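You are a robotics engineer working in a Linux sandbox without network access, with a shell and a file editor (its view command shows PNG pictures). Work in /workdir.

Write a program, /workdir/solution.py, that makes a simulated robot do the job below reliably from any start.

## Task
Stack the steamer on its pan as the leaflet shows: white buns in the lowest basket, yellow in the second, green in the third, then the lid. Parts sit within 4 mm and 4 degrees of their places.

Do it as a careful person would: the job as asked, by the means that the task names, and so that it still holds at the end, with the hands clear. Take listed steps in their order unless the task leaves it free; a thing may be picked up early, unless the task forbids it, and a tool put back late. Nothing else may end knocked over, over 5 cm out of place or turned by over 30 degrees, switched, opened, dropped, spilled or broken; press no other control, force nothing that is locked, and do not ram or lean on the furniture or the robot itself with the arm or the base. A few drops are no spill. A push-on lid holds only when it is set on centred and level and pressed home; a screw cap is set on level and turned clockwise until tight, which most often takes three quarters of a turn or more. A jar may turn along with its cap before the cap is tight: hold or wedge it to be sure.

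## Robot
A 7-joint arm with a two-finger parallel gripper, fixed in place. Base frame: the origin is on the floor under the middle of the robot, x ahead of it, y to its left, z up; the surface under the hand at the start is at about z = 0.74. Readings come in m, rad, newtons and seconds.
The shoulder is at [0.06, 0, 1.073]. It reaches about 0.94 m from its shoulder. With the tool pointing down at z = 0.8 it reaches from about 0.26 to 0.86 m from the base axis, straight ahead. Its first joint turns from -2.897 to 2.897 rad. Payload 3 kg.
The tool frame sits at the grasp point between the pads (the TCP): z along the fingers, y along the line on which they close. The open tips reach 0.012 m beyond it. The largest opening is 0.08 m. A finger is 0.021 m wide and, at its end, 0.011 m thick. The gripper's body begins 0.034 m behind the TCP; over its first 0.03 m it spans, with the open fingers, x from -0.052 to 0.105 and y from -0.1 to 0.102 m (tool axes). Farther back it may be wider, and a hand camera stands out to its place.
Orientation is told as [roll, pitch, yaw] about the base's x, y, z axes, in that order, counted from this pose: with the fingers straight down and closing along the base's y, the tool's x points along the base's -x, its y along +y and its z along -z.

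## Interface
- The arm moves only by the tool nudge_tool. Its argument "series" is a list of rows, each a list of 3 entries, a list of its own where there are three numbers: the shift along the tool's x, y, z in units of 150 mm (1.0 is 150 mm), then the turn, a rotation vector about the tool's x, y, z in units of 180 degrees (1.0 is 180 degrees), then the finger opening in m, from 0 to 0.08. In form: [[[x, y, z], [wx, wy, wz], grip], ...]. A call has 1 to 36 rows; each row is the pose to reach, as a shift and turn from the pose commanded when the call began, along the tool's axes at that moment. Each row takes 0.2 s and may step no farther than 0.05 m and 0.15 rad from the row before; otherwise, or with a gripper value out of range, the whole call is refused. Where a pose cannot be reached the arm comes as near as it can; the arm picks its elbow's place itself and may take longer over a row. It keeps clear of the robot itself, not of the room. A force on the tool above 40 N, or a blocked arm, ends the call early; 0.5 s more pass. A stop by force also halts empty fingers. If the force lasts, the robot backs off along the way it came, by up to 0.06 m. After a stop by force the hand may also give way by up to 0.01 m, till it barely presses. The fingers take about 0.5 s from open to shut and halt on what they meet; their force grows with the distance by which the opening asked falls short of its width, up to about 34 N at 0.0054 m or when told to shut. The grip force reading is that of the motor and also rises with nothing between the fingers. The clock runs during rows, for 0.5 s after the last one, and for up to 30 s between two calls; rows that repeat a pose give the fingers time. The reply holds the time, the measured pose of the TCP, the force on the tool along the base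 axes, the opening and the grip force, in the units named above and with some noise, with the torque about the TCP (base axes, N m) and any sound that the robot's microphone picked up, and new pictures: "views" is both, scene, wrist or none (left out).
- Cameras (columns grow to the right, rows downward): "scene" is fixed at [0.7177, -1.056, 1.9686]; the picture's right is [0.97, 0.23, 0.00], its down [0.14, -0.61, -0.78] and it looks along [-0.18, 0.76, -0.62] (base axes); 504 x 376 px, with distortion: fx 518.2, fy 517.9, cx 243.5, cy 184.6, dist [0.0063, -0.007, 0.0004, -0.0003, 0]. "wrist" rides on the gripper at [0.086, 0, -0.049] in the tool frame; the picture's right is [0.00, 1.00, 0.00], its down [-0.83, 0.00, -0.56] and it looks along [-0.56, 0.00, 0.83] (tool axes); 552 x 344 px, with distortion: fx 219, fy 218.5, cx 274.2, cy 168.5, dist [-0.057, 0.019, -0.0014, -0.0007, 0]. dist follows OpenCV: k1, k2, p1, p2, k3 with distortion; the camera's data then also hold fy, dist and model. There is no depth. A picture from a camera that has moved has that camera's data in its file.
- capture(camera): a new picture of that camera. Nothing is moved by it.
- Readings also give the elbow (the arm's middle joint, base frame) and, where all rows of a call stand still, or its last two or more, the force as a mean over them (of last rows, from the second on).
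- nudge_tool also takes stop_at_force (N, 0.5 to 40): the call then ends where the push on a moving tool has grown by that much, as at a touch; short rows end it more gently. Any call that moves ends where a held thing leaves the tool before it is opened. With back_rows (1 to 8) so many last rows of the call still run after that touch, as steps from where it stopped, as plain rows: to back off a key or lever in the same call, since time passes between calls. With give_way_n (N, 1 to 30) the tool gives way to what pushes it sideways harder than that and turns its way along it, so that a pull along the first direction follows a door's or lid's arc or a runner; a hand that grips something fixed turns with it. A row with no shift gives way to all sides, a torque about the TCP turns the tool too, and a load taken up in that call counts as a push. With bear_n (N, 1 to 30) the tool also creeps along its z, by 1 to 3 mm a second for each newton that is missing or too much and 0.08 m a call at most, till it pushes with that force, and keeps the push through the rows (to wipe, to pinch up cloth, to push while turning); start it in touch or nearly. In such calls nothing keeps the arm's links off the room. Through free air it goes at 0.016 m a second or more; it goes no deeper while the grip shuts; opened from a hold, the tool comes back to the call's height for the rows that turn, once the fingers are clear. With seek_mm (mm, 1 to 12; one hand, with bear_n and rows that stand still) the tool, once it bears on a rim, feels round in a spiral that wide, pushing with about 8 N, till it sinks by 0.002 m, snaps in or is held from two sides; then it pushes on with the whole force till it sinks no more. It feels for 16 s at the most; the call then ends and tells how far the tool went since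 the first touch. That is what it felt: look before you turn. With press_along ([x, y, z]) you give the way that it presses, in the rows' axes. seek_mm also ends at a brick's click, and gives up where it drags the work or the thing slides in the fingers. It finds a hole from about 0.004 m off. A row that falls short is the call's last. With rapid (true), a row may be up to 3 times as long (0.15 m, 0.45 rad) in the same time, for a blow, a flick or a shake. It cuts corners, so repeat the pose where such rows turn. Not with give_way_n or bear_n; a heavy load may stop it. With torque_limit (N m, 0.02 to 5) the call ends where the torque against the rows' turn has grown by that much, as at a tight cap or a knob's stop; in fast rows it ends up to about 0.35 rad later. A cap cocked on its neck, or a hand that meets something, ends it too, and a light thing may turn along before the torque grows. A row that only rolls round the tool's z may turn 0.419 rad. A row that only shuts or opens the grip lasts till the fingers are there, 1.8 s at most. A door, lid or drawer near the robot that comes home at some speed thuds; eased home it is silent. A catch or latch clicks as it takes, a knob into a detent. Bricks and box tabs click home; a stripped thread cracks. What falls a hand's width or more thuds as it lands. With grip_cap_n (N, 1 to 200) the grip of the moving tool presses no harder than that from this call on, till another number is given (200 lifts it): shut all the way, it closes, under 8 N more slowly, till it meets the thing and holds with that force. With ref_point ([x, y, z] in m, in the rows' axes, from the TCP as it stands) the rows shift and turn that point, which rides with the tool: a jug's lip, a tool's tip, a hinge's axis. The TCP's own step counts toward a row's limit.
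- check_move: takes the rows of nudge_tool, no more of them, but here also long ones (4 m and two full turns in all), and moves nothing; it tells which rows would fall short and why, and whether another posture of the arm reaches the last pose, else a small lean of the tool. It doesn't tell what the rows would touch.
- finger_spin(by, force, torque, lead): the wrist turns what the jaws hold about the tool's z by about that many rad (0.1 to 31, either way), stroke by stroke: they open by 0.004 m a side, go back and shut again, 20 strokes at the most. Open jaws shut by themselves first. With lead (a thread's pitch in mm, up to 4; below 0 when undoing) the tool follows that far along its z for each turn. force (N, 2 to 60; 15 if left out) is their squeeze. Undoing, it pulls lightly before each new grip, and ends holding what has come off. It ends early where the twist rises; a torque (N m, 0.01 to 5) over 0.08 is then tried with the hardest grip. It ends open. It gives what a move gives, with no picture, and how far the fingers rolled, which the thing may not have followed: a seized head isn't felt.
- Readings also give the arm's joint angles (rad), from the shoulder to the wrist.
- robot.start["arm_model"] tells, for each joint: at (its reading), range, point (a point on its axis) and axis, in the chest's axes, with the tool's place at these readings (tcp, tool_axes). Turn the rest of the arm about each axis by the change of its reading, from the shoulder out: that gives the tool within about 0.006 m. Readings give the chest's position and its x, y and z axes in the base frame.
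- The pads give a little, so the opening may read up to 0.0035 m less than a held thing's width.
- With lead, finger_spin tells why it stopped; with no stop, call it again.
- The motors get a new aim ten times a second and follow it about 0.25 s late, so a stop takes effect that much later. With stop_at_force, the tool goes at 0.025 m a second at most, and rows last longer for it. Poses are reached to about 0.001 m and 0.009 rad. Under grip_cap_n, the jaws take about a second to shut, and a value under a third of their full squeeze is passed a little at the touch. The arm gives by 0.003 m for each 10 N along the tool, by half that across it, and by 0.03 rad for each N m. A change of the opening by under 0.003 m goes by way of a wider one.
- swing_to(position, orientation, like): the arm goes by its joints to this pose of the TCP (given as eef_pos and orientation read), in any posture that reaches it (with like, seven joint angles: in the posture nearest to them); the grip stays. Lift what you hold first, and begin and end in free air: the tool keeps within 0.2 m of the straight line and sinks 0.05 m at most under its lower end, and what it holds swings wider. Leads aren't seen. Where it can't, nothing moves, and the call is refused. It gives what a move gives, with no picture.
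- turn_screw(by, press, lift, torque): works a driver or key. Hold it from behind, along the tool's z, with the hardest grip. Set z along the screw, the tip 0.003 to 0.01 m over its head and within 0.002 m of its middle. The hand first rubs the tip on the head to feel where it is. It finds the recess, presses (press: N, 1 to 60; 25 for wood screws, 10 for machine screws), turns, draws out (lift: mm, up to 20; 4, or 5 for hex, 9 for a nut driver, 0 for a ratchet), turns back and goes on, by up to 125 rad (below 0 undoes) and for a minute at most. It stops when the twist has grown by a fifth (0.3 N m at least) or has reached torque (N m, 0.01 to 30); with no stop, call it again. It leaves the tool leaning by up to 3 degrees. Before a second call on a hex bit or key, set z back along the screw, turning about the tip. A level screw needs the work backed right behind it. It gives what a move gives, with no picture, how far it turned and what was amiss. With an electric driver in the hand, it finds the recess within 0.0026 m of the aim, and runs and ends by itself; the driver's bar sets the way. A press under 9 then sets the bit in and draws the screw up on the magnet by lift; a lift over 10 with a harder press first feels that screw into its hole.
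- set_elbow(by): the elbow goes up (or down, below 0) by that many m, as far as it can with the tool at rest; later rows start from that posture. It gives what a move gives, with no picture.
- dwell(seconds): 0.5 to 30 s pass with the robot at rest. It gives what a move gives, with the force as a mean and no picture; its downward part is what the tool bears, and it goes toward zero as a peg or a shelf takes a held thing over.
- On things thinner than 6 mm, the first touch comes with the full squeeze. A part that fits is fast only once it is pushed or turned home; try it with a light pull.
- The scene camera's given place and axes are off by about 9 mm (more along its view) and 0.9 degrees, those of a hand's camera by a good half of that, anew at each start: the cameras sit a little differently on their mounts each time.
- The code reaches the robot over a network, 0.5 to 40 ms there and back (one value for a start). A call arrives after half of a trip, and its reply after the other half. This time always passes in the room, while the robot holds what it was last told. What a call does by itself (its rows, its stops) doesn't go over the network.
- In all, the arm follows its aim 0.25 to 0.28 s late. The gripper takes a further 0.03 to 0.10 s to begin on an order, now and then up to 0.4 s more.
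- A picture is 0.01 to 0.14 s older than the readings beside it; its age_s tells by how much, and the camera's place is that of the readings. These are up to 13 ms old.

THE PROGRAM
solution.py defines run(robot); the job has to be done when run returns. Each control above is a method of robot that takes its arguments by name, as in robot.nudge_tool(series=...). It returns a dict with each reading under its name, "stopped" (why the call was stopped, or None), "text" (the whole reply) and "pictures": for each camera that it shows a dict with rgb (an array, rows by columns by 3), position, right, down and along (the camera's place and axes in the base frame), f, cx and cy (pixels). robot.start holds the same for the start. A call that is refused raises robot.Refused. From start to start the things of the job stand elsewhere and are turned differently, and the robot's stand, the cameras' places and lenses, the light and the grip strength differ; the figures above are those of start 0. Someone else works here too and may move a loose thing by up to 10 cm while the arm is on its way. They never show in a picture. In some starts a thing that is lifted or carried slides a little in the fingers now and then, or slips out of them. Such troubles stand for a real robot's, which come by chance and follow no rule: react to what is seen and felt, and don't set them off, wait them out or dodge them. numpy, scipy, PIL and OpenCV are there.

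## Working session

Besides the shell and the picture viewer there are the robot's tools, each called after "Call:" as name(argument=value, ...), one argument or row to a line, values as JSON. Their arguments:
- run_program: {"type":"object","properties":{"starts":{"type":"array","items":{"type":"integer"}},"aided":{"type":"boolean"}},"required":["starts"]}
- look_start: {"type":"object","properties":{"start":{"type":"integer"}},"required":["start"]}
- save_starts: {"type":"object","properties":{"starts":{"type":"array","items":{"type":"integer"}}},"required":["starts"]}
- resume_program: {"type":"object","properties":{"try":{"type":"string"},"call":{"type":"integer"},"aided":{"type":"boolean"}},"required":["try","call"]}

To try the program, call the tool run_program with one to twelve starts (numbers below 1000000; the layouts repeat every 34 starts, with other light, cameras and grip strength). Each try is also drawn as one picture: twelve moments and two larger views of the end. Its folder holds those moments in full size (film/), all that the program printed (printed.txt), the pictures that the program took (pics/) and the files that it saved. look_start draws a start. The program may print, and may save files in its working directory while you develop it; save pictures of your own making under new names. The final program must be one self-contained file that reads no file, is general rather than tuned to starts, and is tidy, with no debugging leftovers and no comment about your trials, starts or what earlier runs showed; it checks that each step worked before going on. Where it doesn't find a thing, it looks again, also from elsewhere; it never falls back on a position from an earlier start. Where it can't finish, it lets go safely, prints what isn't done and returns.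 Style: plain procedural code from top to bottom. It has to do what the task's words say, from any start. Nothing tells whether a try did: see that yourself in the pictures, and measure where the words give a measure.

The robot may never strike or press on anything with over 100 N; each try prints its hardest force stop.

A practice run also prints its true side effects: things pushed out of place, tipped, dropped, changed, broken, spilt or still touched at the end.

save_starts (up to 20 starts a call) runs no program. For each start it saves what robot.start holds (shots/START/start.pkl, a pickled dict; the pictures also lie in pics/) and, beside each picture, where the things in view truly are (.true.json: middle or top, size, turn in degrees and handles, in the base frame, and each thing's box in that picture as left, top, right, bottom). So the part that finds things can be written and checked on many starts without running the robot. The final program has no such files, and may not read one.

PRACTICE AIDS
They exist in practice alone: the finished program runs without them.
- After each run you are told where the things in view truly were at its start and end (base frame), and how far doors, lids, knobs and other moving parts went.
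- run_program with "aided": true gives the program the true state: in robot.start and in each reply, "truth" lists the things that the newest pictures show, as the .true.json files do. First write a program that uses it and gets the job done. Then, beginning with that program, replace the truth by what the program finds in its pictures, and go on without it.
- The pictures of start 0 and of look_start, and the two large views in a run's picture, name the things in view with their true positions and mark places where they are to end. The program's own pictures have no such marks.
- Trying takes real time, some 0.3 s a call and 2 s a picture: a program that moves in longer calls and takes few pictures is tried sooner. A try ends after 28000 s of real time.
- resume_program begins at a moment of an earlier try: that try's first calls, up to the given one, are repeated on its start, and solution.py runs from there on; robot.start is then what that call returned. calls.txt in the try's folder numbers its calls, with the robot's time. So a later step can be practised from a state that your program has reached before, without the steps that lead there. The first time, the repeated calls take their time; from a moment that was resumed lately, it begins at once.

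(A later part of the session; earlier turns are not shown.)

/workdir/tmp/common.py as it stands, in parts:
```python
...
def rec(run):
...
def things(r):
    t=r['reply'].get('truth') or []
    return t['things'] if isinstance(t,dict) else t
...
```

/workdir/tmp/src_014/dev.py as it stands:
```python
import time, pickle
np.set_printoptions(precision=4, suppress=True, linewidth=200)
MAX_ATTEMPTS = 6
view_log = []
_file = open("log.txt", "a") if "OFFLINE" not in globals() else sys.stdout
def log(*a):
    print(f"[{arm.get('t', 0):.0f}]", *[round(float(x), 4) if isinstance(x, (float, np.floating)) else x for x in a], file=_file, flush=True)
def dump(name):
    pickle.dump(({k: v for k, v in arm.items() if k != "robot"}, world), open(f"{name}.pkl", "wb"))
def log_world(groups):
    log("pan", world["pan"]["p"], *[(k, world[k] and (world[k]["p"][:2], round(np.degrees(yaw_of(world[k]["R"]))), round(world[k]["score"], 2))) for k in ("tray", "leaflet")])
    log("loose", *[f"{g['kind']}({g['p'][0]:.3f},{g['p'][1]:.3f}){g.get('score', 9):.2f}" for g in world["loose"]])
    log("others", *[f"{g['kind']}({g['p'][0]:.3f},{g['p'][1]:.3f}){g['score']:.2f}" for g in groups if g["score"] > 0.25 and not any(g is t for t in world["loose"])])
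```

```bash
cd /workdir && cat src/d_move.py
```

```text
# ---------------------------------------------------------------- the arm and what it could touch

def angle_about(axis, start, end):
    return np.arctan2((np.cross(start, end) * axis).sum(-1), (start * end).sum(-1))


def posture(places, axes):
    """Joint angles with the elbow up, and the span from shoulder to wrist, for arrays of tool poses."""
    upper, lower = np.hypot(UPPER_ARM, ELBOW_KINK), np.hypot(FOREARM, ELBOW_KINK)
    fingers = axes[..., 2]
    flange = places - WRIST_BACK * fingers - arm["shoulder"]
    guide = unit(flange * [1, 1, 0])
    for _ in range(6):
        aside = unit((guide * fingers).sum(-1, keepdims=True) * fingers - guide)
        wrist = flange + WRIST_ASIDE * aside
        span, outward = np.linalg.norm(wrist, axis=-1), unit(wrist * [1, 1, 0])
        at_wrist = np.arccos(np.clip((span ** 2 + lower ** 2 - upper ** 2) / (2 * span * lower), -1, 1))
        slope = np.arcsin(wrist[:, 2] / span) - at_wrist - np.arctan(ELBOW_KINK / FOREARM)
        guide = unit(outward * np.maximum(np.cos(slope), 0.25)[:, None] + UP * np.sin(slope)[:, None])
    forearm = outward * np.cos(slope)[:, None] + UP * np.sin(slope)[:, None]
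    at_shoulder = np.arccos(np.clip((span ** 2 + upper ** 2 - lower ** 2) / (2 * span * upper), -1, 1))
    forward = np.arccos(wrist[:, 2] / span) - at_shoulder - np.arctan(ELBOW_KINK / UPPER_ARM)
    hinge = np.cross(fingers, aside)
    joints = np.c_[np.arctan2(wrist[:, 1], wrist[:, 0]), forward, np.zeros(len(places)), np.pi / 2 - slope - forward,
                   angle_about(forearm, np.cross(UP, outward), hinge), angle_about(hinge, forearm, fingers),
                   wrap(angle_about(fingers, aside, axes[..., 0]) + np.pi / 4) - np.pi / 4]
    return joints, span


def from_mast(joints):
    """The gap between the forearm and the mast."""
    return (np.linalg.norm(limbs_at(joints)[2][..., :2] - MAST, axis=2) - FOREARM_BALLS[:, 3]).min(axis=1) - MAST_R


def reachable(joints, span):
    in_range = (joints > JOINTS_MIN) & (joints < JOINTS_MAX)
    return (span > SPAN_MIN) & (span < SPAN_MAX) & in_range.all(axis=1) & (from_mast(joints) > 0)


def avoid(joints):
    """Remember a posture that ended badly."""
    arm["failed"] = arm["failed"][-7:] + [joints]


def unease(joints):
    """A cost for postures near the mast, and for those like the ones that ended badly."""
    likeness = [np.maximum(1 - np.abs(joints - failed).max(axis=1) / 0.5, 0) for failed in arm["failed"]]
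    return 30 * np.maximum(0.04 - from_mast(joints), 0) + 2.5 * sum(likeness)


def limbs_at(joints):
    """The tool's places and axes, and the middles of the forearm's balls, at these joint angles."""
    upper = Rotation.from_euler("ZYZ", joints[:, :3]).as_matrix()
    bent = upper @ Rotation.from_euler("Y", joints[:, 3:4]).as_matrix()
    wrist = arm["shoulder"] + upper @ [ELBOW_KINK, 0, UPPER_ARM] + bent @ [-ELBOW_KINK, 0, FOREARM]
    forearm = bent @ Rotation.from_euler("Z", joints[:, 4:5]).as_matrix()
    hand = forearm @ Rotation.from_euler("Y", joints[:, 5:6]).as_matrix()
    return (wrist + hand @ [-WRIST_ASIDE, 0, WRIST_BACK], hand @ Rotation.from_euler("Z", joints[:, 6:]).as_matrix(),
            wrist[:, None] + FOREARM_BALLS[:, :3] @ forearm.transpose(0, 2, 1))


def finger_points(openings):
    """Points on the tips and outer faces of the fingers at each opening, in the tool's axes."""
    profile = [(0, 0.012), (0.006, 0.012), (0.0117, 0.012), (0.0117, 0.004), (0.017, -0.004)]
    profile += [(0.022, z) for z in (-0.004, -0.014, -0.024)]
    return np.array([(x, side * (opening / 2 + y), z) for opening in openings for side in (-1, 1)
                     for y, z in profile for x in np.array([-1, 0, 1]) * (0.0095 if z > 0 else 0.0105)])


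def load_balls():
    """Balls in the tool's axes that cover what the hand holds."""
    held = arm["held"]
    if held is None:
        return np.zeros((0, 4))
    if held["kind"] in COLOURS:
        points, radius = circle(0.012, 0.0125, 6), 0.0125
    else:
        points, radius = np.r_[circle(0.07, 0.01, 16), circle(0.04, 0.01, 8), circle(0.072, 0.03, 16)], 0.01
    return np.c_[held["p"] + points @ held["R"].T, np.full(len(points), radius)]


def rings_of(thing):
    """A thing as upright rings: (x, y, inner radius, outer radius, top)."""
    x, y, z = thing["p"]
    if is_toppled(thing):
        return [(*middle_of(thing)[:2], -1, BUN_R, middle_of(thing)[2] + BUN_R)]
    if thing["kind"] in COLOURS:
        return [(x, y, -1, BUN_R, z + 0.022), (x, y, -1, 0.018, z + BUN_H)]
    if thing["kind"] == "lid":
        return [(x, y, -1, LID_R, z + LID_H), (x, y, -1, KNOB_R, z + KNOB_H)]
    if thing["kind"] == "basket":
        return [(x, y, -1, 0.075, z + LINER_H), (x, y, 0.068, RIM_R, z + BASKET_SEAT),
                (x, y, 0.0765, RIM_R, z + BASKET_H)]
    if "R" not in thing:
        return [(x, y, -1, HANDLE_R + 0.006, z + PAN_H)]
    handles = [thing["p"] + side * 0.085 * thing["R"][:, 0] for side in (-1, 1)]
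    return [(x, y, -1, RIM_R, z + PAN_H)] + [(h[0], h[1], -1, 0.033, z + HANDLE_H + 0.005) for h in handles]


def without(things, *left_out):
    return [thing for thing in things if not any(thing is other for other in left_out)]


def obstacles(*left_out, levels=0):
    """Rings for all things but those left out; levels raises the stack to that many baskets."""
    things = without(world["loose"] + world["stack"] + world["laid"], *left_out)
    rings = [ring for thing in things for ring in rings_of(thing)]
    if world["pan"]:
        rings += rings_of(world["pan"])
        if levels > len(world["stack"]):
            x, y, z = world["pan"]["p"]
            rings.append((x, y, -1, RIM_R, z + PAN_H + levels * BASKET_SEAT))
    return np.array(rings).reshape(-1, 5)


def outside(a, b):
    """Distance from a corner, given the distances from its two faces."""
    return np.where((a > 0) & (b > 0), np.hypot(a, b), np.maximum(a, b))


def gap_to(points, rings, within=0.12):
    """Distance of points from the rings, the tray and the leaflet; far rings are left out."""
    flat = points.reshape(-1, 3)
    low, high = flat.min(axis=0), flat.max(axis=0)
    off = np.linalg.norm(rings[:, :2] - np.clip(rings[:, :2], low[:2], high[:2]), axis=1)
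    rings = rings[(off < rings[:, 3] + within) & (low[2] < rings[:, 4] + within)]
    radius = np.hypot(points[..., 0, None] - rings[:, 0], points[..., 1, None] - rings[:, 1])
    gap = outside(np.maximum(rings[:, 2] - radius, radius - rings[:, 3]), points[..., 2, None] - rings[:, 4])
    gap = gap.min(axis=-1, initial=within)
    if world["tray"]:
        local = (points - world["tray"]["p"]) @ world["tray"]["R"]
        beyond = np.abs(local[..., :2]).max(-1) - TRAY_HALF
        gap = np.minimum(gap, outside(np.abs(beyond + 0.004) - 0.006, local[..., 2] - TRAY_H))
        gap = np.minimum(gap, outside(beyond, local[..., 2] - TRAY_FLOOR))
    if world["leaflet"]:
        x, y, z = np.moveaxis((points - world["leaflet"]["p"]) @ world["leaflet"]["R"], -1, 0)
        in_front = outside(z * np.sin(LEAFLET_LEAN) - x * np.cos(LEAFLET_LEAN), z - LEAFLET_H)
        gap = np.minimum(gap, outside(in_front, np.abs(y) - LEAFLET_HALF) - 0.004)
    return gap


def clearance(places, axes, joints, openings, rings, loaded=False):
    """The least gap round the fingers, hand and forearm at each pose."""
    balls = np.r_[HAND_BALLS, load_balls()] if loaded else HAND_BALLS
    fingers, corners, middles = (places[:, None] + points @ axes.transpose(0, 2, 1)
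                                 for points in (finger_points(openings), HAND_CORNERS, balls[:, :3]))
    lowest = np.c_[corners[..., 2], middles[:, :len(HAND_BALLS), 2] - HAND_BALLS[:, 3]]
    return np.c_[gap_to(fingers, rings, within=0.03),
                 gap_to(corners, rings * [1, 1, 0, 1, 1] - [0, 0, 1, 0, 0], within=0.03),
                 gap_to(middles, rings, within=0.09) - balls[:, 3],
                 gap_to(limbs_at(joints)[2], rings) - FOREARM_BALLS[:, 3],
                 lowest - world["table"]].min(axis=1)


def pull_in_reach(place, axes, margin=0.015):
    """The place, shifted towards or away from the shoulder until the arm reaches it with ease."""
    outward = unit((place - arm["shoulder"]) * [1, 1, 0])
    for _ in range(3):
        span = posture(place[None], axes[None])[1][0]
        place = place + outward * (np.clip(span, SPAN_MIN + margin, SPAN_MAX - margin) - span)
    return place


# ---------------------------------------------------------------- moving

def take_reading(reply):
    arm["t"] = reply["t"]  # dev
    arm["p"] = np.array(reply["eef_pos"], float)
    arm["R"] = Rotation.from_euler("xyz", reply["orientation"]).as_matrix() @ TOOL_DOWN
    arm["width"], arm["joints"] = reply["grip_width"], np.array(reply["joint angles"], float)


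def command(control, aim, **arguments):
    """Carry out a move to the aimed pose and check that nothing fell. Returns why it stopped early, or None."""
    reply = control(**arguments)
    take_reading(reply)
    held, stopped = arm["held"], reply["stopped"]
    arm["aim"] = (arm["p"], arm["R"]) if stopped or np.linalg.norm(aim[0] - arm["p"]) > 0.005 else aim
    if stopped: log("stopped", stopped[:90], arm["p"], reply["contact_force"], arguments.get("stop_at_force"))
    if not stopped and np.linalg.norm(aim[0] - arm["p"]) > 0.003: log("SHORT", arm["p"] - aim[0], reply["text"][:200])
    if held and (arm["width"] < 0.5 * held["width"] or "left the tool" in (stopped or "")):
        arm["held"] = None
        raise Trouble(f"the {name_of(held['kind'])} slipped out")
    return stopped


def photo():
    """A hand camera picture, taken once the arm has come to rest."""
    command(arm["robot"].dwell, arm["aim"], seconds=0.5)
    picture = arm["robot"].capture(camera="wrist")["pictures"]["wrist"]
    if "gains" not in world:
        world["gains"] = white_balance(picture)
    view = make_view(picture, arm["p"], arm["width"])
    arm["R"] = view["tool"]
    return view


def name_of(kind):
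    return f"{kind} bun" if kind in COLOURS else kind


def glide(place, axes, step=0.025, force=None):
    """Move a short way in a straight line; with force, stop at a touch. Returns why it stopped, or None."""
    start, start_axes = arm["aim"]
    shift, spin = (place - start) @ start_axes, Rotation.from_matrix(start_axes.T @ axes).as_rotvec()
    count = min(int(max(np.linalg.norm(shift) / step, np.linalg.norm(spin) / 0.1)) + 1, 35)
    rows = [[(share * shift / 0.15).tolist(), (share * spin / np.pi).tolist(), arm["grip"]]
            for share in np.r_[np.arange(1, count + 1) / count, 1]]
    return command(arm["robot"].nudge_tool, (place, axes), series=rows, **({"stop_at_force": force} if force else {}))


def creep(place, axes, step, force):
    """A guarded move; a second, slow try tells a touch from a jolt. True if something is in the way."""
    return bool(glide(place, axes, step, force) and glide(place, axes, 0.001, force))


def set_grip(opening, cap=None):
    arm["grip"] = float(opening)
    rows = [[[0, 0, 0], [0, 0, 0], arm["grip"]]] * 3
    command(arm["robot"].nudge_tool, arm["aim"], series=rows, **({"grip_cap_n": cap} if cap else {}))


def raised(place, axes, height, radii):
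    """The place lifted to a height, its distance from the shoulder kept within the radii and within reach."""
    radius = np.clip(apart(place, arm["shoulder"]), *radii)
    return pull_in_reach(arm["shoulder"] * [1, 1, 0] + radius * heading(azimuth_of(place)) + height * UP, axes, 0.002)


def spare_room(corners):
    """By how much a way through these postures is wider than it has to be; near its ends less will do."""
    joints = np.concatenate([np.linspace(a, b, int(np.abs(b - a).max() / 0.04) + 2) for a, b in zip(corners, corners[1:])])
    places, axes, _ = limbs_at(joints)
    gaps = clearance(places, axes, joints, [arm["width"]], obstacles(), loaded=True)
    needed = np.full(len(gaps), 0.025)
    for end in (0, -1):
        needed = np.minimum(needed, gaps[end] - 0.002 + 0.15 * np.linalg.norm(places - places[end], axis=1))
    mast = from_mast(joints)
    return min((gaps - needed).min(), 3 * (mast.min() - min(mast[0] - 0.002, mast[-1] - 0.002, 0.005)))


def plan_path(place, axes):
    """The lowest clear way to a pose, as postures to swing through: up, across and down again."""
    goal = posture(place[None], axes[None])[0][0]
    lowest = max(arm["p"][2], place[2])
    best = (spare_room([arm["joints"], goal]), [goal])
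    for height in np.arange(lowest, max(lowest + 0.01, world["table"] + 0.46), 0.04):
        for radii in ((0, 1), (0.42, 0.68), (0.5, 0.55)):
            if best[0] >= 0:
                return best[1]
            poses = [(raised(p, R, height, limits), R) for p, R, limits in
                     ((arm["p"], arm["R"], (0, 1)), (arm["p"], arm["R"], radii), (place, axes, radii), (place, axes, (0, 1)))]
            joints, span = posture(*map(np.array, zip(*poses)))
            joints[1:3, 0] = np.minimum(joints[1:3, 0], CLEAR_OF_MAST)
            corners = [*joints[reachable(joints, span)], goal]
            best = max(best, (spare_room([arm["joints"]] + corners), corners), key=lambda option: option[0])
    log("path", best[0], arm["p"], place)
    if best[0] < -0.015:
        raise Trouble("there is no clear way")
    return best[1]


def swing(place, axes, joints):
    orientation = Rotation.from_matrix(axes @ TOOL_DOWN).as_euler("xyz")
    try:
        stopped = command(arm["robot"].swing_to, (place, axes), position=place.tolist(),
                          orientation=orientation.tolist(), like=joints.tolist())
    except arm["robot"].Refused as refusal:
        log("REFUSED", refusal, joints)
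        stopped = "refused"
    if stopped:
        avoid(joints)
        raise Trouble("the arm was held up")


def travel(place, axes):
    """Go to a pose in free air and arrive with the elbow up."""
    corners = plan_path(place, axes)
    stops, last = [], arm["joints"]
    for corner in corners:
        if np.abs(corner - last).max() > 0.03:
            stops += list(np.linspace(last, corner, int(np.abs(corner - last)[:6].max()) + 2)[1:])
            last = corner
    for joints in stops[:-1]:
        places, poses, _ = limbs_at(joints[None])
        swing(places[0], poses[0], joints)
    swing(place, axes, corners[-1])


def roll_needed(joints):
    """How far the wrist has to roll from where it is."""
    return np.abs(joints[:, 6] - arm["joints"][6])


def look_at(point, distance, leans, roll=None):
    """Picture of a point from the easiest free direction. The view is 25 degrees off the tool's axis."""
    axes = np.array([tool_axes(yaw, lean) for lean in leans for yaw in np.radians(np.arange(0, 360, 10))])
    sight = axes @ unit(CAMERA_ALONG + [0.19, 0, 0])
    eyes = point - distance * sight
    places = eyes - axes @ CAMERA_AT
    joints, span = posture(places, axes)
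    clear = clearance(places, axes, joints, [OPEN], obstacles(), loaded=True) > 0.02
    cost = np.repeat(np.arange(len(leans)), 36) * 1.5 + 15 * np.maximum(0.3 - span, 0) + unease(joints)
    cost += roll_needed(joints) if roll is None else np.abs(joints[:, 6] + roll)
    cost += np.where(reachable(joints, span) & clear, 0, np.inf)
    if world["stack"] and apart(point, world["pan"]["p"]) > RIM_R:
        line = point - sight[:, None] * np.linspace(0.03, distance, 8)[:, None]
        top = world["stack"][-1]["p"]
        cost += 10 * (gap_to(line, np.array([[*top[:2], -1, RIM_R, top[2] + BASKET_H]])).min(axis=1) < 0)
    if not np.isfinite(cost.min()):
        raise Trouble("there is no place to look from")
    travel(places[cost.argmin()], axes[cost.argmin()])
    return photo()
```

```bash
cd /workdir && sed -n 1,300p src/f_job.py
```

```text
# ---------------------------------------------------------------- close looks

def not_found(thing):
    thing["measured"] = False
    world["missed"].append((thing["kind"], thing["p"]))
    return Trouble(f"the {name_of(thing['kind'])} is not where it was")


def find_pan():
    pan = world["pan"]
    for roll, distance in ((None, 0.2), (1.5, 0.24)):
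        view = look_at(pan["p"] + PAN_H * UP, distance, (0.42, 0.2, 0.0), roll)
        place = measure_pan(view, pan["p"], 0.014)
        axes = None if place is None else read_handles(view, place)
        if axes is not None:
            pan.update(p=place, R=axes)
            return
    raise not_found(pan)


def find_basket(basket):
    """Its liner gives the pose; a slanting look at its stitches tells which way it is turned."""
    for leans, roll in (((0.3, 0.1, -0.1), None), ((0.0, -0.2), 1.5)):
        pose = measure_basket(look_at(basket["p"] + LINER_H * UP, 0.19, leans, roll), guesses_round(basket["p"]))
        if pose:
            break
    else:
        raise not_found(basket)
    basket.update(p=pose[0], R=pose[1])
    for roll in (None, 0.8, -0.8, 0.0):
        axes = read_stitches(look_at(basket["p"] + 0.04 * UP, 0.25, (-0.48, -0.35, -0.2), roll), *pose)
        log("stitches", roll, axes is not None and np.degrees(yaw_of(axes)))
        if axes is not None:
            basket["R"] = axes
            return


def find_lid(lid):
    for leans, roll in (((0.42, 0.2, 0.0), None), ((0.2, 0.0, -0.2), 1.5)):
        view = look_at(lid["p"] + LID_H * UP, 0.14, leans, roll)
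        pose = measure_lid(view, lid["p"], np.eye(3), 0.016)
        if pose:
            lid.update(p=pose[0], R=pose[1])
            return
    raise not_found(lid)


def find_top_basket():
    """Measure the top basket, follow the stack if it has been shifted, and return the picture."""
    top = world["stack"][-1]
    for distance, roll in ((0.15, None), (0.2, 1.5), (0.26, 0.0)):
        view = look_at(top["p"] + LINER_H * UP, distance, (0.42, 0.2, 0.0), roll)
        pose = measure_basket(view, [(top["p"], top["R"])], least=8)
        if pose is None:
            spotted = [(place, top["R"]) for kind, place, _ in spot_things(view, top["p"][2]) if kind == "basket"]
            pose = measure_basket(view, spotted, least=8)
        if pose and abs(pose[0][2] - top["p"][2]) < 0.015:
            break
    else:
        raise Trouble("the top basket is not in sight")
    if apart(pose[0], top["p"]) > 0.006:
        twist = turn_z(yaw_of(pose[1] @ top["R"].T))
        for thing in [world["pan"]] + world["stack"][:-1] + world["laid"]:
            thing["p"] = np.r_[pose[0][:2], top["p"][2]] + twist @ (thing["p"] - top["p"])
            thing["R"] = twist @ thing["R"]
    top.update(p=np.r_[pose[0][:2], top["p"][2]], R=turn_z(yaw_of(pose[1])))
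    return view


def find_stray():
    """The basket or lid that has fallen on the stack, or None."""
    kind, seat, axes = next_kind(), next_seat(), basket_turns()[0]
    view = look_at(seat + LINER_H * UP, 0.2, (0.42, 0.2, 0.0))
    if kind == "basket":
        spotted = [(place, axes) for seen, place, _ in spot_things(view, seat[2]) if seen == kind]
        pose = measure_basket(view, spotted[:1] + guesses_round(seat, axes))
    else:
        pixels = project(view, plane_grid(seat + LID_H * UP, 0.04, 0.004))
        covered = tan_share(sample(view["red"], pixels), sample(view["yellow"], pixels)).mean() > 0.5
        pose = covered and measure_lid(view, seat, axes, 0.04, np.eye(6)[:5])
    log("stray", pose and (pose[0] - seat, np.degrees(tilt_of(pose[1]))))
    if pose and pose[0][2] > seat[2] - 0.02 and apart(pose[0], seat) < RIM_R:
        return {"kind": kind, "p": pose[0], "R": pose[1]}
    return None


def stack_middle():
    """Halfway between the pan's axis and the top basket's, at that basket's height."""
    top = (world["stack"] or [world["pan"]])[-1]["p"]
    return np.r_[(top[:2] + world["pan"]["p"][:2]) / 2, top[2]]


def bun_places():
    return stack_middle() + circle(BUN_RING, LINER_H, 3) @ world["pan"]["R"].T


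def in_stack(thing):
    return apart(thing["p"], world["pan"]["p"]) < RIM_R


def inspect_buns():
    """Note which buns lie right in the top basket; the others in it count as loose."""
    view = find_top_basket()
    colour = COLOURS[len(world["stack"]) - 1]
    world["laid"] = [bun for bun in world["laid"] if bun["kind"] != colour]
    world["loose"] = [thing for thing in world["loose"] if not in_stack(thing)]
    view_log.clear()
    for bun in buns_in(view, world["stack"][-1], colour):
        miss = min(apart(bun["p"], goal) for goal in bun_places())
        log("inspect", colour, bun["p"], miss, view_log)
        world["laid" if miss < tolerance() + 0.0003 and not is_toppled(bun) else "loose"].append(bun)


def spots_under(bun, reach):
    middle = middle_of(bun)
    return patch(np.r_[middle[:2], support_at(middle)], reach)


def measure_again(thing, view):
    """Update a thing's pose from a picture taken on the way to it."""
    kind = thing["kind"]
    if kind == "basket":
        pose = measure_basket(view, [(thing["p"], thing["R"])], least=8)
    elif kind == "lid":
        pose = measure_lid(view, thing["p"], thing["R"], 0.012, np.eye(6)[:5 if in_stack(thing) else 2])
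    else:
        bun = measure_bun(view, kind, spots_under(thing, 0.018), thing["R"])
        pose = bun and (bun["p"], bun["R"])
    if pose is None:
        raise not_found(thing)
    log("seen", kind, pose[0], "moved", pose[0] - thing["p"], view_log[-1:])
    thing.update(p=pose[0], R=pose[1], measured=True)


def measure_held():
    """Update where the held basket or lid sits in the fingers."""
    view, held = photo(), arm["held"]
    place, axes = arm["p"] + arm["R"] @ held["p"], arm["R"] @ held["R"]
    x, y, z = arm["R"].T
    if held["kind"] == "basket":
        swung = [turn(angle * way) for angle, way in ((0, y), (0.15, y), (-0.15, y), (0.15, x), (-0.15, x))]
        pose = measure_basket(view, [(arm["p"] + swing @ (place - arm["p"]), swing @ axes) for swing in swung], least=10)
    else:
        none = np.zeros(3)
        pose = measure_lid(view, place, axes, 0.008, np.array([[*x, *none], [*z, *none], [*y, *none], [*none, *y]]))
    if pose:
        log("held", held["kind"], (pose[0] - place) @ arm["R"], np.degrees(Rotation.from_matrix(axes.T @ pose[1]).as_rotvec()))
        held.update(p=(pose[0] - arm["p"]) @ arm["R"], R=arm["R"].T @ pose[1])
    else: log("held not seen")  # dev


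# ---------------------------------------------------------------- choosing how to hold things

def righting_grips(bun):
    """Like grips_for, for a toppled bun: the more the hand can swing its top upwards, the better."""
    tilt, leans = tilt_of(bun["R"]), np.arange(-0.6, 1.0, 0.1)
    count = 36 if tilt > 3 else 2
    axes = np.concatenate([turn([0, -tilt, 0]) @ all_turns(count, tool_axes(0, lean)) for lean in leans])
    gain = np.outer(leans, [1, -1] if count == 2 else np.ones(count))
    return BUN_WAIST * UP - 0.007 * axes[..., 2], axes, 5 * (1 - gain)


def grips_for(thing):
    """Ways to hold a thing, by grip and side: the tool's places and axes in its frame, and costs."""
    kind, sides = thing["kind"], all_turns(36)
    if kind == "basket":
        sides = all_turns(WALL_FACETS, turn_z(np.pi / WALL_FACETS))
        grips = [([0, side * WALL_R, 0.039], lean, 4 * lean) for side in (-1, 1) for lean in (0, 0.2)]
    elif kind == "lid":
        grips = [([0, 0, 0.039], lean, 4 * abs(lean)) for lean in (0, 0.12, 0.24, 0.36, -0.15)]
    else:
        grips = [(BUN_WAIST * UP - tool_axes(0, lean) @ [x, 0, z], lean, 2 * abs(lean) + extra)
                 for aside, z, extra in BUN_GRIPS for x in (-aside, aside)
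                 for lean in (0, 0.1, 0.2, 0.3, 0.45, 0.6, 0.7, 0.8, -0.1, -0.2, -0.3, -0.4)]
        grips = [(offset, lean, cost) for offset, lean, cost in grips
                 if offset[2] - 0.012 * np.cos(lean) - 0.0095 * abs(np.sin(lean)) > 0.003]
    return (np.concatenate([sides @ offset for offset, _, _ in grips]),
            np.concatenate([sides @ tool_axes(0, lean) for _, lean, _ in grips]),
            np.outer([cost for _, _, cost in grips], np.ones(len(sides))))


def openings_for(kind):
    """The opening to come in with, a narrower one for tight places, one to let go, and the width when held."""
    return {"basket": (0.036, 0.026, 0.026, 0.012), "lid": (0.05, 0.04, 0.04, 0.0285)}.get(kind, (0.066, 0.055, 0.052, 0.0465))


def cost_of(places, axes, openings, rings, least=0.0003):
    """How awkward it is to come down on each pose; infinite where less than the least gap is left."""
    joints, span = posture(places, axes)
    fits = reachable(joints, span) & reachable(*posture(places + 0.04 * UP, axes))
    gap = np.zeros(len(places))
    if fits.any():
        gap[fits] = np.clip(clearance(places[fits], axes[fits], joints[fits], openings, rings), 0, 0.015)
    strain = 0.1 * np.abs(joints[:, 6] + 0.8) + 0.15 * roll_needed(joints) + 10 * np.maximum(0.27 - span, 0)
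    return np.where(gap > least, 0.007 / (gap + 0.001) + strain + unease(joints), np.inf)


def choose_grip(thing, rings, goal=None):
    """The best (cost, place, axes, opening) to take a thing with, so that it can also reach its goal.

    A goal is a place, axes, and the number of turns at which the thing looks the same.
    """
    offsets, axes, base = righting_grips(thing) if is_toppled(thing) else grips_for(thing)
    wide, narrow, release, width = openings_for(thing["kind"])
    if goal and not is_toppled(thing):
        place, pose, count = goal
        putting = cost_of(place + offsets @ pose.T, pose @ axes, [release], rings, least=0.004)
        putting = putting.reshape(len(base), count, -1).min(axis=1)
        base = base + np.tile(np.where(np.isfinite(putting), np.minimum(2 * putting, 7), 11), count)
    places, poses = thing["p"] + offsets @ thing["R"].T, thing["R"] @ axes
    cost = base.ravel() + [cost_of(places, poses, [wide, width], rings), cost_of(places, poses, [narrow], rings) + 0.4]
    which, best = np.unravel_index(cost.argmin(), cost.shape)
    return cost.min(), offsets[best], axes[best], (wide, narrow)[which]


def held_at(places, turns):
    """The tool poses that bring the held thing to these places and axes."""
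    axes = turns @ arm["held"]["R"].T
    return places - axes @ arm["held"]["p"], axes


def choose_turn(places, turns):
    """Of some poses to set the held thing down in, the best one's cost and number."""
    cost = cost_of(*held_at(places, turns), openings_for(arm["held"]["kind"])[2:3], obstacles(), least=0.003)
    return cost.min(), cost.argmin()


def upright_at(place, opening, rings):
    """The best (cost, axes) for the tool to stand upright at a place."""
    axes = all_turns(36, TOOL_DOWN)
    cost = cost_of(np.tile(place, (36, 1)), axes, [opening], rings)
    return cost.min(), axes[cost.argmin()]


# ---------------------------------------------------------------- taking and putting

def rise(height, step=0.012):
    place, axes = arm["aim"]
    place = pull_in_reach(place + height * UP, axes, margin=0.001)
    if glide(place, axes, step) and glide(place, axes, step):
        raise Trouble("the hand was stopped")


def grip(thing, goal=None):
    """Look at a thing from just above it, come down and shut the fingers on it."""
    kind = thing["kind"]
    for attempt in range(4):
        cost, offset, axes, opening = choose_grip(thing, obstacles(thing), goal)
        if not np.isfinite(cost):
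            raise Trouble(f"the fingers have no room round the {name_of(kind)}")
        log("grip", kind, cost, offset, np.degrees(yaw_of(axes)), np.degrees(tilt_of(-axes)), opening)
        pose, before = thing["R"] @ axes, dict(thing)
        travel(pull_in_reach(thing["p"] + thing["R"] @ offset + 0.07 * UP, pose, margin=0.001), pose)
        measure_again(thing, photo())
        same_turn = np.abs(thing["R"] - before["R"]).max() < 0.1
        if same_turn and (attempt or cost < 2 or apart(before["p"], thing["p"]) < 0.002):
            break
    else:
        raise not_found(thing)
    place, pose = thing["p"] + thing["R"] @ offset, thing["R"] @ axes
    arm["grip"] = opening
    if creep(place + 0.04 * UP, pose, step=0.008, force=4) or creep(place, pose, step=0.005, force=4):
        avoid(arm["joints"])
        raise Trouble(f"the fingers met something on the way to the {name_of(kind)}")
    set_grip(0, cap=15 if kind in COLOURS else 200)
    log("closed", arm["width"], arm["p"] - place)
    if abs(arm["width"] - openings_for(kind)[3]) > 0.005:
        avoid(arm["joints"])
        set_grip(opening)
        raise Trouble(f"the fingers missed the {name_of(kind)}")
    if kind in COLOURS:
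        bun, share = fit_bun(photo(), kind, spots_under(thing, 0.006), [thing["R"]])
        log("gripped", (bun["p"] - thing["p"]) @ arm["R"], share)
        thing["p"] = bun["p"] if share > 0.7 else thing["p"]
    pose = arm["R"].T @ thing["R"]
    between = (thing["p"] - arm["p"]) @ arm["R"]
    between[1] = -(offset @ axes)[1]
    arm["held"] = {"kind": kind, "p": between, "R": pose, "width": arm["width"], "toppled": is_toppled(thing)}


def release():
    """Open the fingers a little and draw them out upwards."""
    opening = openings_for(arm["held"]["kind"])[2]
    arm["held"] = None
    set_grip(opening)
    rise(0.024, step=0.003)
    rise(0.04)
    set_grip(OPEN)


def take(thing, goal=None):
    """Grip a loose thing and lift it."""
    grip(thing, goal)
    world.update(loose=without(world["loose"], thing), laid=without(world["laid"], thing))
    rise(0.02, step=0.004)
    rise(0.05)


def put(place, axes):
```

```bash
cd /workdir && sed -n 301,620p src/f_job.py
```

```text
    """Lower the held thing to a pose until it rests, let go and rise. Returns the thing."""
    kind = arm["held"]["kind"]
    slack = 0.01 if kind in COLOURS else 0.004
    for _ in range(2):
        tool, pose = held_at(place, axes)
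        travel(pull_in_reach(tool + 0.065 * UP, pose, margin=0.001), pose)
        if kind not in COLOURS:
            measure_held()
        tool, pose = held_at(place, axes)
        if not any(creep(tool + height * UP, pose, step, force=3)
                   for height, step in ((0.045, 0.005), (0.013, 0.004), (0.003, 0.002))):
            if not glide(tool - 0.007 * UP, pose, step=0.001, force=2):
                raise Trouble(f"there is nothing under the {name_of(kind)}")
        log("touch", arm["p"] - tool)
        if arm["p"][2] < tool[2] + slack:
            release()
            return {"kind": kind, "p": place, "R": axes}
        avoid(arm["joints"])
        rise(0.05)
    raise Trouble(f"the {name_of(kind)} does not go down")


def free_spots(radius):
    """Free places on the table, between those where parts have stood, the handiest first."""
    spots = np.array([[*(a + share * (b - a)), world["table"]] for share in (0, 0.25, 0.5, 0.75, 1)
                      for a, b in itertools.combinations(world["area"], 2)]).reshape(-1, 3)
    room = np.minimum(gap_to(spots + 0.006 * UP, obstacles(), within=0.2) - radius, 0.08)
    cost = [0.3 * apart(spot, arm["p"]) + abs(apart(spot, arm["shoulder"]) - 0.56) for spot in spots] - 4 * room
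    chosen = []
    for i in np.argsort(cost):
        if room[i] > 0.008 and all(apart(spots[i], other) > 0.05 for other in chosen + world["blocked"]):
            chosen.append(spots[i])
    return chosen


def put_aside():
    """Set the held thing down on the table, where it is easy to take again; a toppled bun as upright as can be."""
    held = arm["held"]
    kind, poses = held["kind"], [np.eye(3)]
    if held["toppled"]:
        poses += [tool_axes(0, lean) @ held["R"] for lean in np.arange(-0.7, 1.0, 0.1)]
    best = (np.inf, None, None)
    for spot in free_spots(BUN_R if kind in COLOURS else RIM_R):
        later = 0
        if kind in COLOURS:
            later = 2 * min(upright_at(spot + 0.02 * UP, OPEN, obstacles(levels=COLOURS.index(kind) + 1))[0], 10)
        for pose in poses:
            turns = all_turns(36, pose)
            places = np.array([resting(spot, axes) if held["toppled"] else spot for axes in turns])
            cost, i = choose_turn(places, turns)
            best = min(best, (cost + later + 5 * tilt_of(pose), places[i], turns[i]), key=lambda option: option[0])
        if best[0] < 2.5:
            break
    if best[1] is None:
        raise Trouble(f"there is no free spot for the {name_of(kind)}")
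    log("aside", best[0], best[1], np.degrees(tilt_of(best[2])))
    world["blocked"].append(best[1])
    thing = put(*best[1:])
    world["blocked"].pop()
    if kind in COLOURS:
        thing.update(p=np.r_[middle_of(thing)[:2], world["table"]], R=np.eye(3))
    world["loose"].append(thing)


# ---------------------------------------------------------------- the job

def tolerance():
    """How far a part may be off before it is moved again; this grows while there is no headway."""
    return min(0.002 + 0.0003 * world["stalls"], 0.0033)


def next_kind():
    """The kind of part that the leaflet asks for next."""
    level = len(world["stack"])
    if level and still_needed(COLOURS[level - 1]):
        return COLOURS[level - 1]
    return "basket" if level < 3 else "lid"


def next_seat():
    """Where the underside of the next basket, or of the lid, belongs."""
    return np.r_[stack_middle()[:2], world["table"] + PAN_SEAT + BASKET_SEAT * len(world["stack"])]


def basket_turns():
    return all_turns(2, world["pan"]["R"] @ turn_z(np.pi / 2))


def clear_shadow():
    """Move buns that lie in a loose basket, or that would be hard to reach behind the taller stack."""
    level = len(world["stack"])
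    for bun in [thing for thing in world["loose"] if thing["kind"] in COLOURS]:
        def cost_at(levels):
            used_up = COLOURS[level:min(levels, COLOURS.index(bun["kind"]))]
            gone = [thing for thing in world["loose"] if thing["kind"] in used_up]
            return choose_grip(bun, obstacles(bun, *gone, levels=levels))[0]

        costs = [cost_at(levels) for levels in range(level, COLOURS.index(bun["kind"]) + 2)]
        last_chance = costs[-1] > costs[0] + 2.5 and min(costs[1:]) > costs[0] + 0.3
        if last_chance or support_at(bun["p"]) > world["table"] + TRAY_FLOOR:
            log("shadow", np.array(costs))
            take(bun)
            put_aside()


def make_room(thing):
    """If the fingers have no room round a thing, move the neighbour that is in their way."""
    def has_room(part, *gone):
        return np.isfinite(choose_grip(part, obstacles(part, *gone))[0])

    if has_room(thing):
        return
    in_sight = world["loose"] + [bun for bun in world["laid"] if bun["kind"] == thing["kind"]]
    for other in sorted(without(in_sight, thing), key=lambda other: apart(other["p"], thing["p"]))[:4]:
        if has_room(thing, other) and has_room(other):
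            log("room", other["kind"], other["p"])
            if other["kind"] == "basket":
                find_basket(other)
            take(other)
            put_aside()
            return


def take_off(thing):
    """Move a basket or lid that lies wrongly on the stack to the table, and check the buns under it."""
    take(thing)
    put_aside()
    if world["stack"]:
        inspect_buns()


def add_basket():
    if not world["stack"]:
        find_pan()
    clear_shadow()
    basket = min(loose("basket"), key=lambda thing: apart(thing["p"], world["pan"]["p"]))
    find_basket(basket)
    make_room(basket)
    seat, turns = next_seat(), basket_turns()
    take(basket, (seat, turns[0], 2))
    basket = put(seat, turns[choose_turn(seat, turns)[1]])
    world["loose"].append(basket)
    view = look_at(seat + LINER_H * UP, 0.15, (0.42, 0.2, 0.0))
    pose = measure_basket(view, guesses_round(seat, basket["R"]))
    if pose is None:
        raise Trouble("the basket is not on the stack")
    basket.update(p=pose[0], R=pose[1])
    log("placed basket", pose[0] - seat, np.degrees(tilt_of(pose[1])))
    if apart(pose[0], seat) < 0.005 and abs(pose[0][2] - seat[2]) < 0.0025 and tilt_of(pose[1]) < np.radians(2):
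        basket.update(p=np.r_[pose[0][:2], seat[2]], R=turn_z(yaw_of(pose[1])))
        world["stack"].append(world["loose"].pop())
    else:
        take_off(basket)


def top_is_askew():
    top = world["stack"][-1]
    twist = wrap(yaw_of(top["R"] @ basket_turns()[0].T), np.pi)
    return max(apart(top["p"], world["pan"]["p"]), 0.05 * abs(twist)) > tolerance()


def centre_top():
    """Slide the top basket, with what is in it, onto the pan's axis."""
    top = world["stack"][-1]
    log("centring", top["p"] - world["pan"]["p"])
    axes = max(basket_turns(), key=lambda axes: np.trace(axes.T @ top["R"]))
    grip(top)
    glide(*held_at(np.r_[world["pan"]["p"][:2], top["p"][2]], axes), step=0.001, force=8)
    release()
    top["R"] = axes
    inspect_buns()


def add_bun(colour):
    top = world["stack"][-1]["p"]
    bun = min(loose(colour), key=lambda thing: apart(thing["p"], top))
    make_room(bun)
    others = [thing for thing in world["laid"] + without(world["loose"], bun) if thing["kind"] == colour and in_stack(thing)]
    free = [goal for goal in bun_places() if all(apart(goal, other["p"]) > 0.03 for other in others)]
    goal = min(free, key=lambda place: apart(place, bun["p"])) if in_stack(bun) else free[0]
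    take(bun, (goal, world["pan"]["R"], 36))
    turns = all_turns(180)
    cost, best = choose_turn(goal, turns)
    log("put cost", cost)
    if np.isfinite(cost):
        world["laid"].append(put(goal, turns[best]))
        inspect_buns()
    else:
        put_aside()


def knob_height(lid):
    """How far the lid's knob stands above where it should, felt with the fingertips."""
    knob = lid["p"] + (KNOB_H + 0.012) * UP
    pose = upright_at(knob + 0.01 * UP, 0, obstacles())[1]
    travel(knob + 0.025 * UP, pose)
    set_grip(0.004)
    creep(knob + 0.008 * UP, pose, step=0.003, force=3)
    glide(knob - 0.006 * UP, pose, step=0.001, force=2)
    height = arm["p"][2] - knob[2]
    rise(0.04)
    set_grip(OPEN)
    return height


def add_lid():
    lid = loose("lid")[0]
    find_lid(lid)
    make_room(lid)
    seat, turns = next_seat(), all_turns(4, world["pan"]["R"])
    take(lid, (seat, turns[0], 4))
    lid = put(seat, turns[choose_turn(seat, turns)[1]])
    world["loose"].append(lid)
    find_lid(lid)
    twist, height = wrap(yaw_of(lid["R"] @ turns[0].T), np.pi / 2), knob_height(lid)
    log("placed lid", lid["p"] - seat, np.degrees(twist), height)
    if max(apart(lid["p"], world["pan"]["p"]) - 0.0005, 0.05 * abs(twist), height) < tolerance():
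        world["laid"].append(world["loose"].pop())
    else:
        lid["p"] = lid["p"] + max(height, 0) * UP
        take_off(lid)


def next_step():
    kind = next_kind()
    if world["stack"] and top_is_askew():
        centre_top()
    elif kind == "basket":
        add_basket()
    elif kind == "lid":
        add_lid()
    else:
        add_bun(kind)


def free_hand():
    """After a trouble: get clear, and set down whatever is still held."""
    if arm["held"]:
        put_aside()
    else:
        rise(0.07 if arm["p"][2] < world["table"] + 0.3 else 0.0, step=0.006)
        set_grip(OPEN)


def recover():
    """After a trouble: free the hand and see what is on the stack."""
    free_hand()
    if world["pan"] is None or "R" not in world["pan"]:
        return
    stray = None if next_kind() in COLOURS else find_stray()
    world["loose"] = [thing for thing in world["loose"] if thing["kind"] in COLOURS or not in_stack(thing)]
    if stray:
        world["loose"].append(stray)
        take_off(stray)
    elif world["stack"]:
        inspect_buns()


def withdraw():
    """End with an empty hand, well above the work; what is still held is set down on what lies under it."""
    with contextlib.suppress(Trouble, arm["robot"].Refused):
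        free_hand()
    with contextlib.suppress(Trouble, arm["robot"].Refused):
        if arm["held"]:
            glide(np.r_[arm["p"][:2], world["table"]], arm["R"], step=0.004, force=3)
            release()
    with contextlib.suppress(Trouble, arm["robot"].Refused):
        view_from(azimuth_of(arm["p"]), 0.49)


def run(robot):
    robot = Recorder(robot)  # dev
    arm.update(robot=robot, grip=OPEN, held=None, failed=[])
    take_reading(robot.start)
    arm["aim"] = (arm["p"], arm["R"])
    arm["shoulder"] = np.array(robot.start["chest position"]) + robot.start["arm_model"]["point"][0]
    world.update(mount=np.zeros(6), table=0.74, pan=None, tray=None, leaflet=None,
                 loose=[], stack=[], laid=[], area=[], missed=[], blocked=[], stalls=0)
    most, troubles, surveyed = 0, 0, False
    if "RESUME" in globals(): most, troubles, surveyed = RESUME()  # dev
    while still_needed("lid") and world["stalls"] < MAX_STALLS:
        try:
            if not surveyed:
                if troubles:
                    recover()
                survey(offset=np.radians((0, 8, -8)[troubles % 3]))
                surveyed = True
            next_step()
        except (Trouble, robot.Refused) as trouble:
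            print(f"Looking again: {trouble}.")
            log("TROUBLE", trouble); dump(f"trouble{troubles}")
            troubles, surveyed = troubles + 1, False
        count = len(world["stack"]) + len(world["laid"])
        world["stalls"] += 1
        if count > most:
            most, world["stalls"], world["blocked"], arm["failed"] = count, 0, [], []
    withdraw()
    missing = [f"{still_needed(kind)} {name_of(kind)}(s)" for kind in KINDS if still_needed(kind)]
    print(f"Not done. Not in place: {', '.join(missing)}." if missing else "The steamer is stacked.")
```

```bash
cd /workdir && cat > tmp/q.py <<'E'
exec(open('tmp/common.py').read())
R=rec('039_start153')
for r in R:
    if r['n']>380 and r['name']=='capture':
        g=[t for t in things(r) if 'green' in t['name'] and t['middle'][2]<0.9 and t['middle'][0]<0.4]
        if g: print(r['n'],r['cam'],r['by'][:4],round(r['arm']['t']),[ {k:v for k,v in t.items() if k not in('name',)} for t in g])
E
python3 tmp/q.py | head -70 | cut -c1-260
```

```text
Traceback (most recent call last):
  File "/workdir/tmp/q.py", line 5, in <module>
    g=[t for t in things(r) if 'green' in t['name'] and t['middle'][2]<0.9 and t['middle'][0]<0.4]
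                                                        ~^^^^^^^^^^
KeyError: 'middle'
```

```bash
cd /workdir && cat > tmp/q.py <<'E'
exec(open('tmp/common.py').read())
R=rec('039_start153')
for r in R:
    if r['n']>380 and r['name']=='capture':
        g=[t for t in things(r) if 'green' in t['name'] and (t.get('middle') or t.get('top'))[2]<0.9 and (t.get('middle') or t.get('top'))[0]<0.4]
        if g: print(r['n'],r['cam'],r['by'][:4],round(r['arm']['t']),[ {k:v for k,v in t.items() if k not in('name',)} for t in g])
E
python3 tmp/q.py | head -70 | cut -c1-260
```

```text
Traceback (most recent call last):
  File "/workdir/tmp/q.py", line 5, in <module>
    g=[t for t in things(r) if 'green' in t['name'] and (t.get('middle') or t.get('top'))[2]<0.9 and (t.get('middle') or t.get('top'))[0]<0.4]
                                                        ~~~~~~~~~~~~~~~~~~~~~~~~~~~~~~~~~^^^
TypeError: 'NoneType' object is not subscriptable
```

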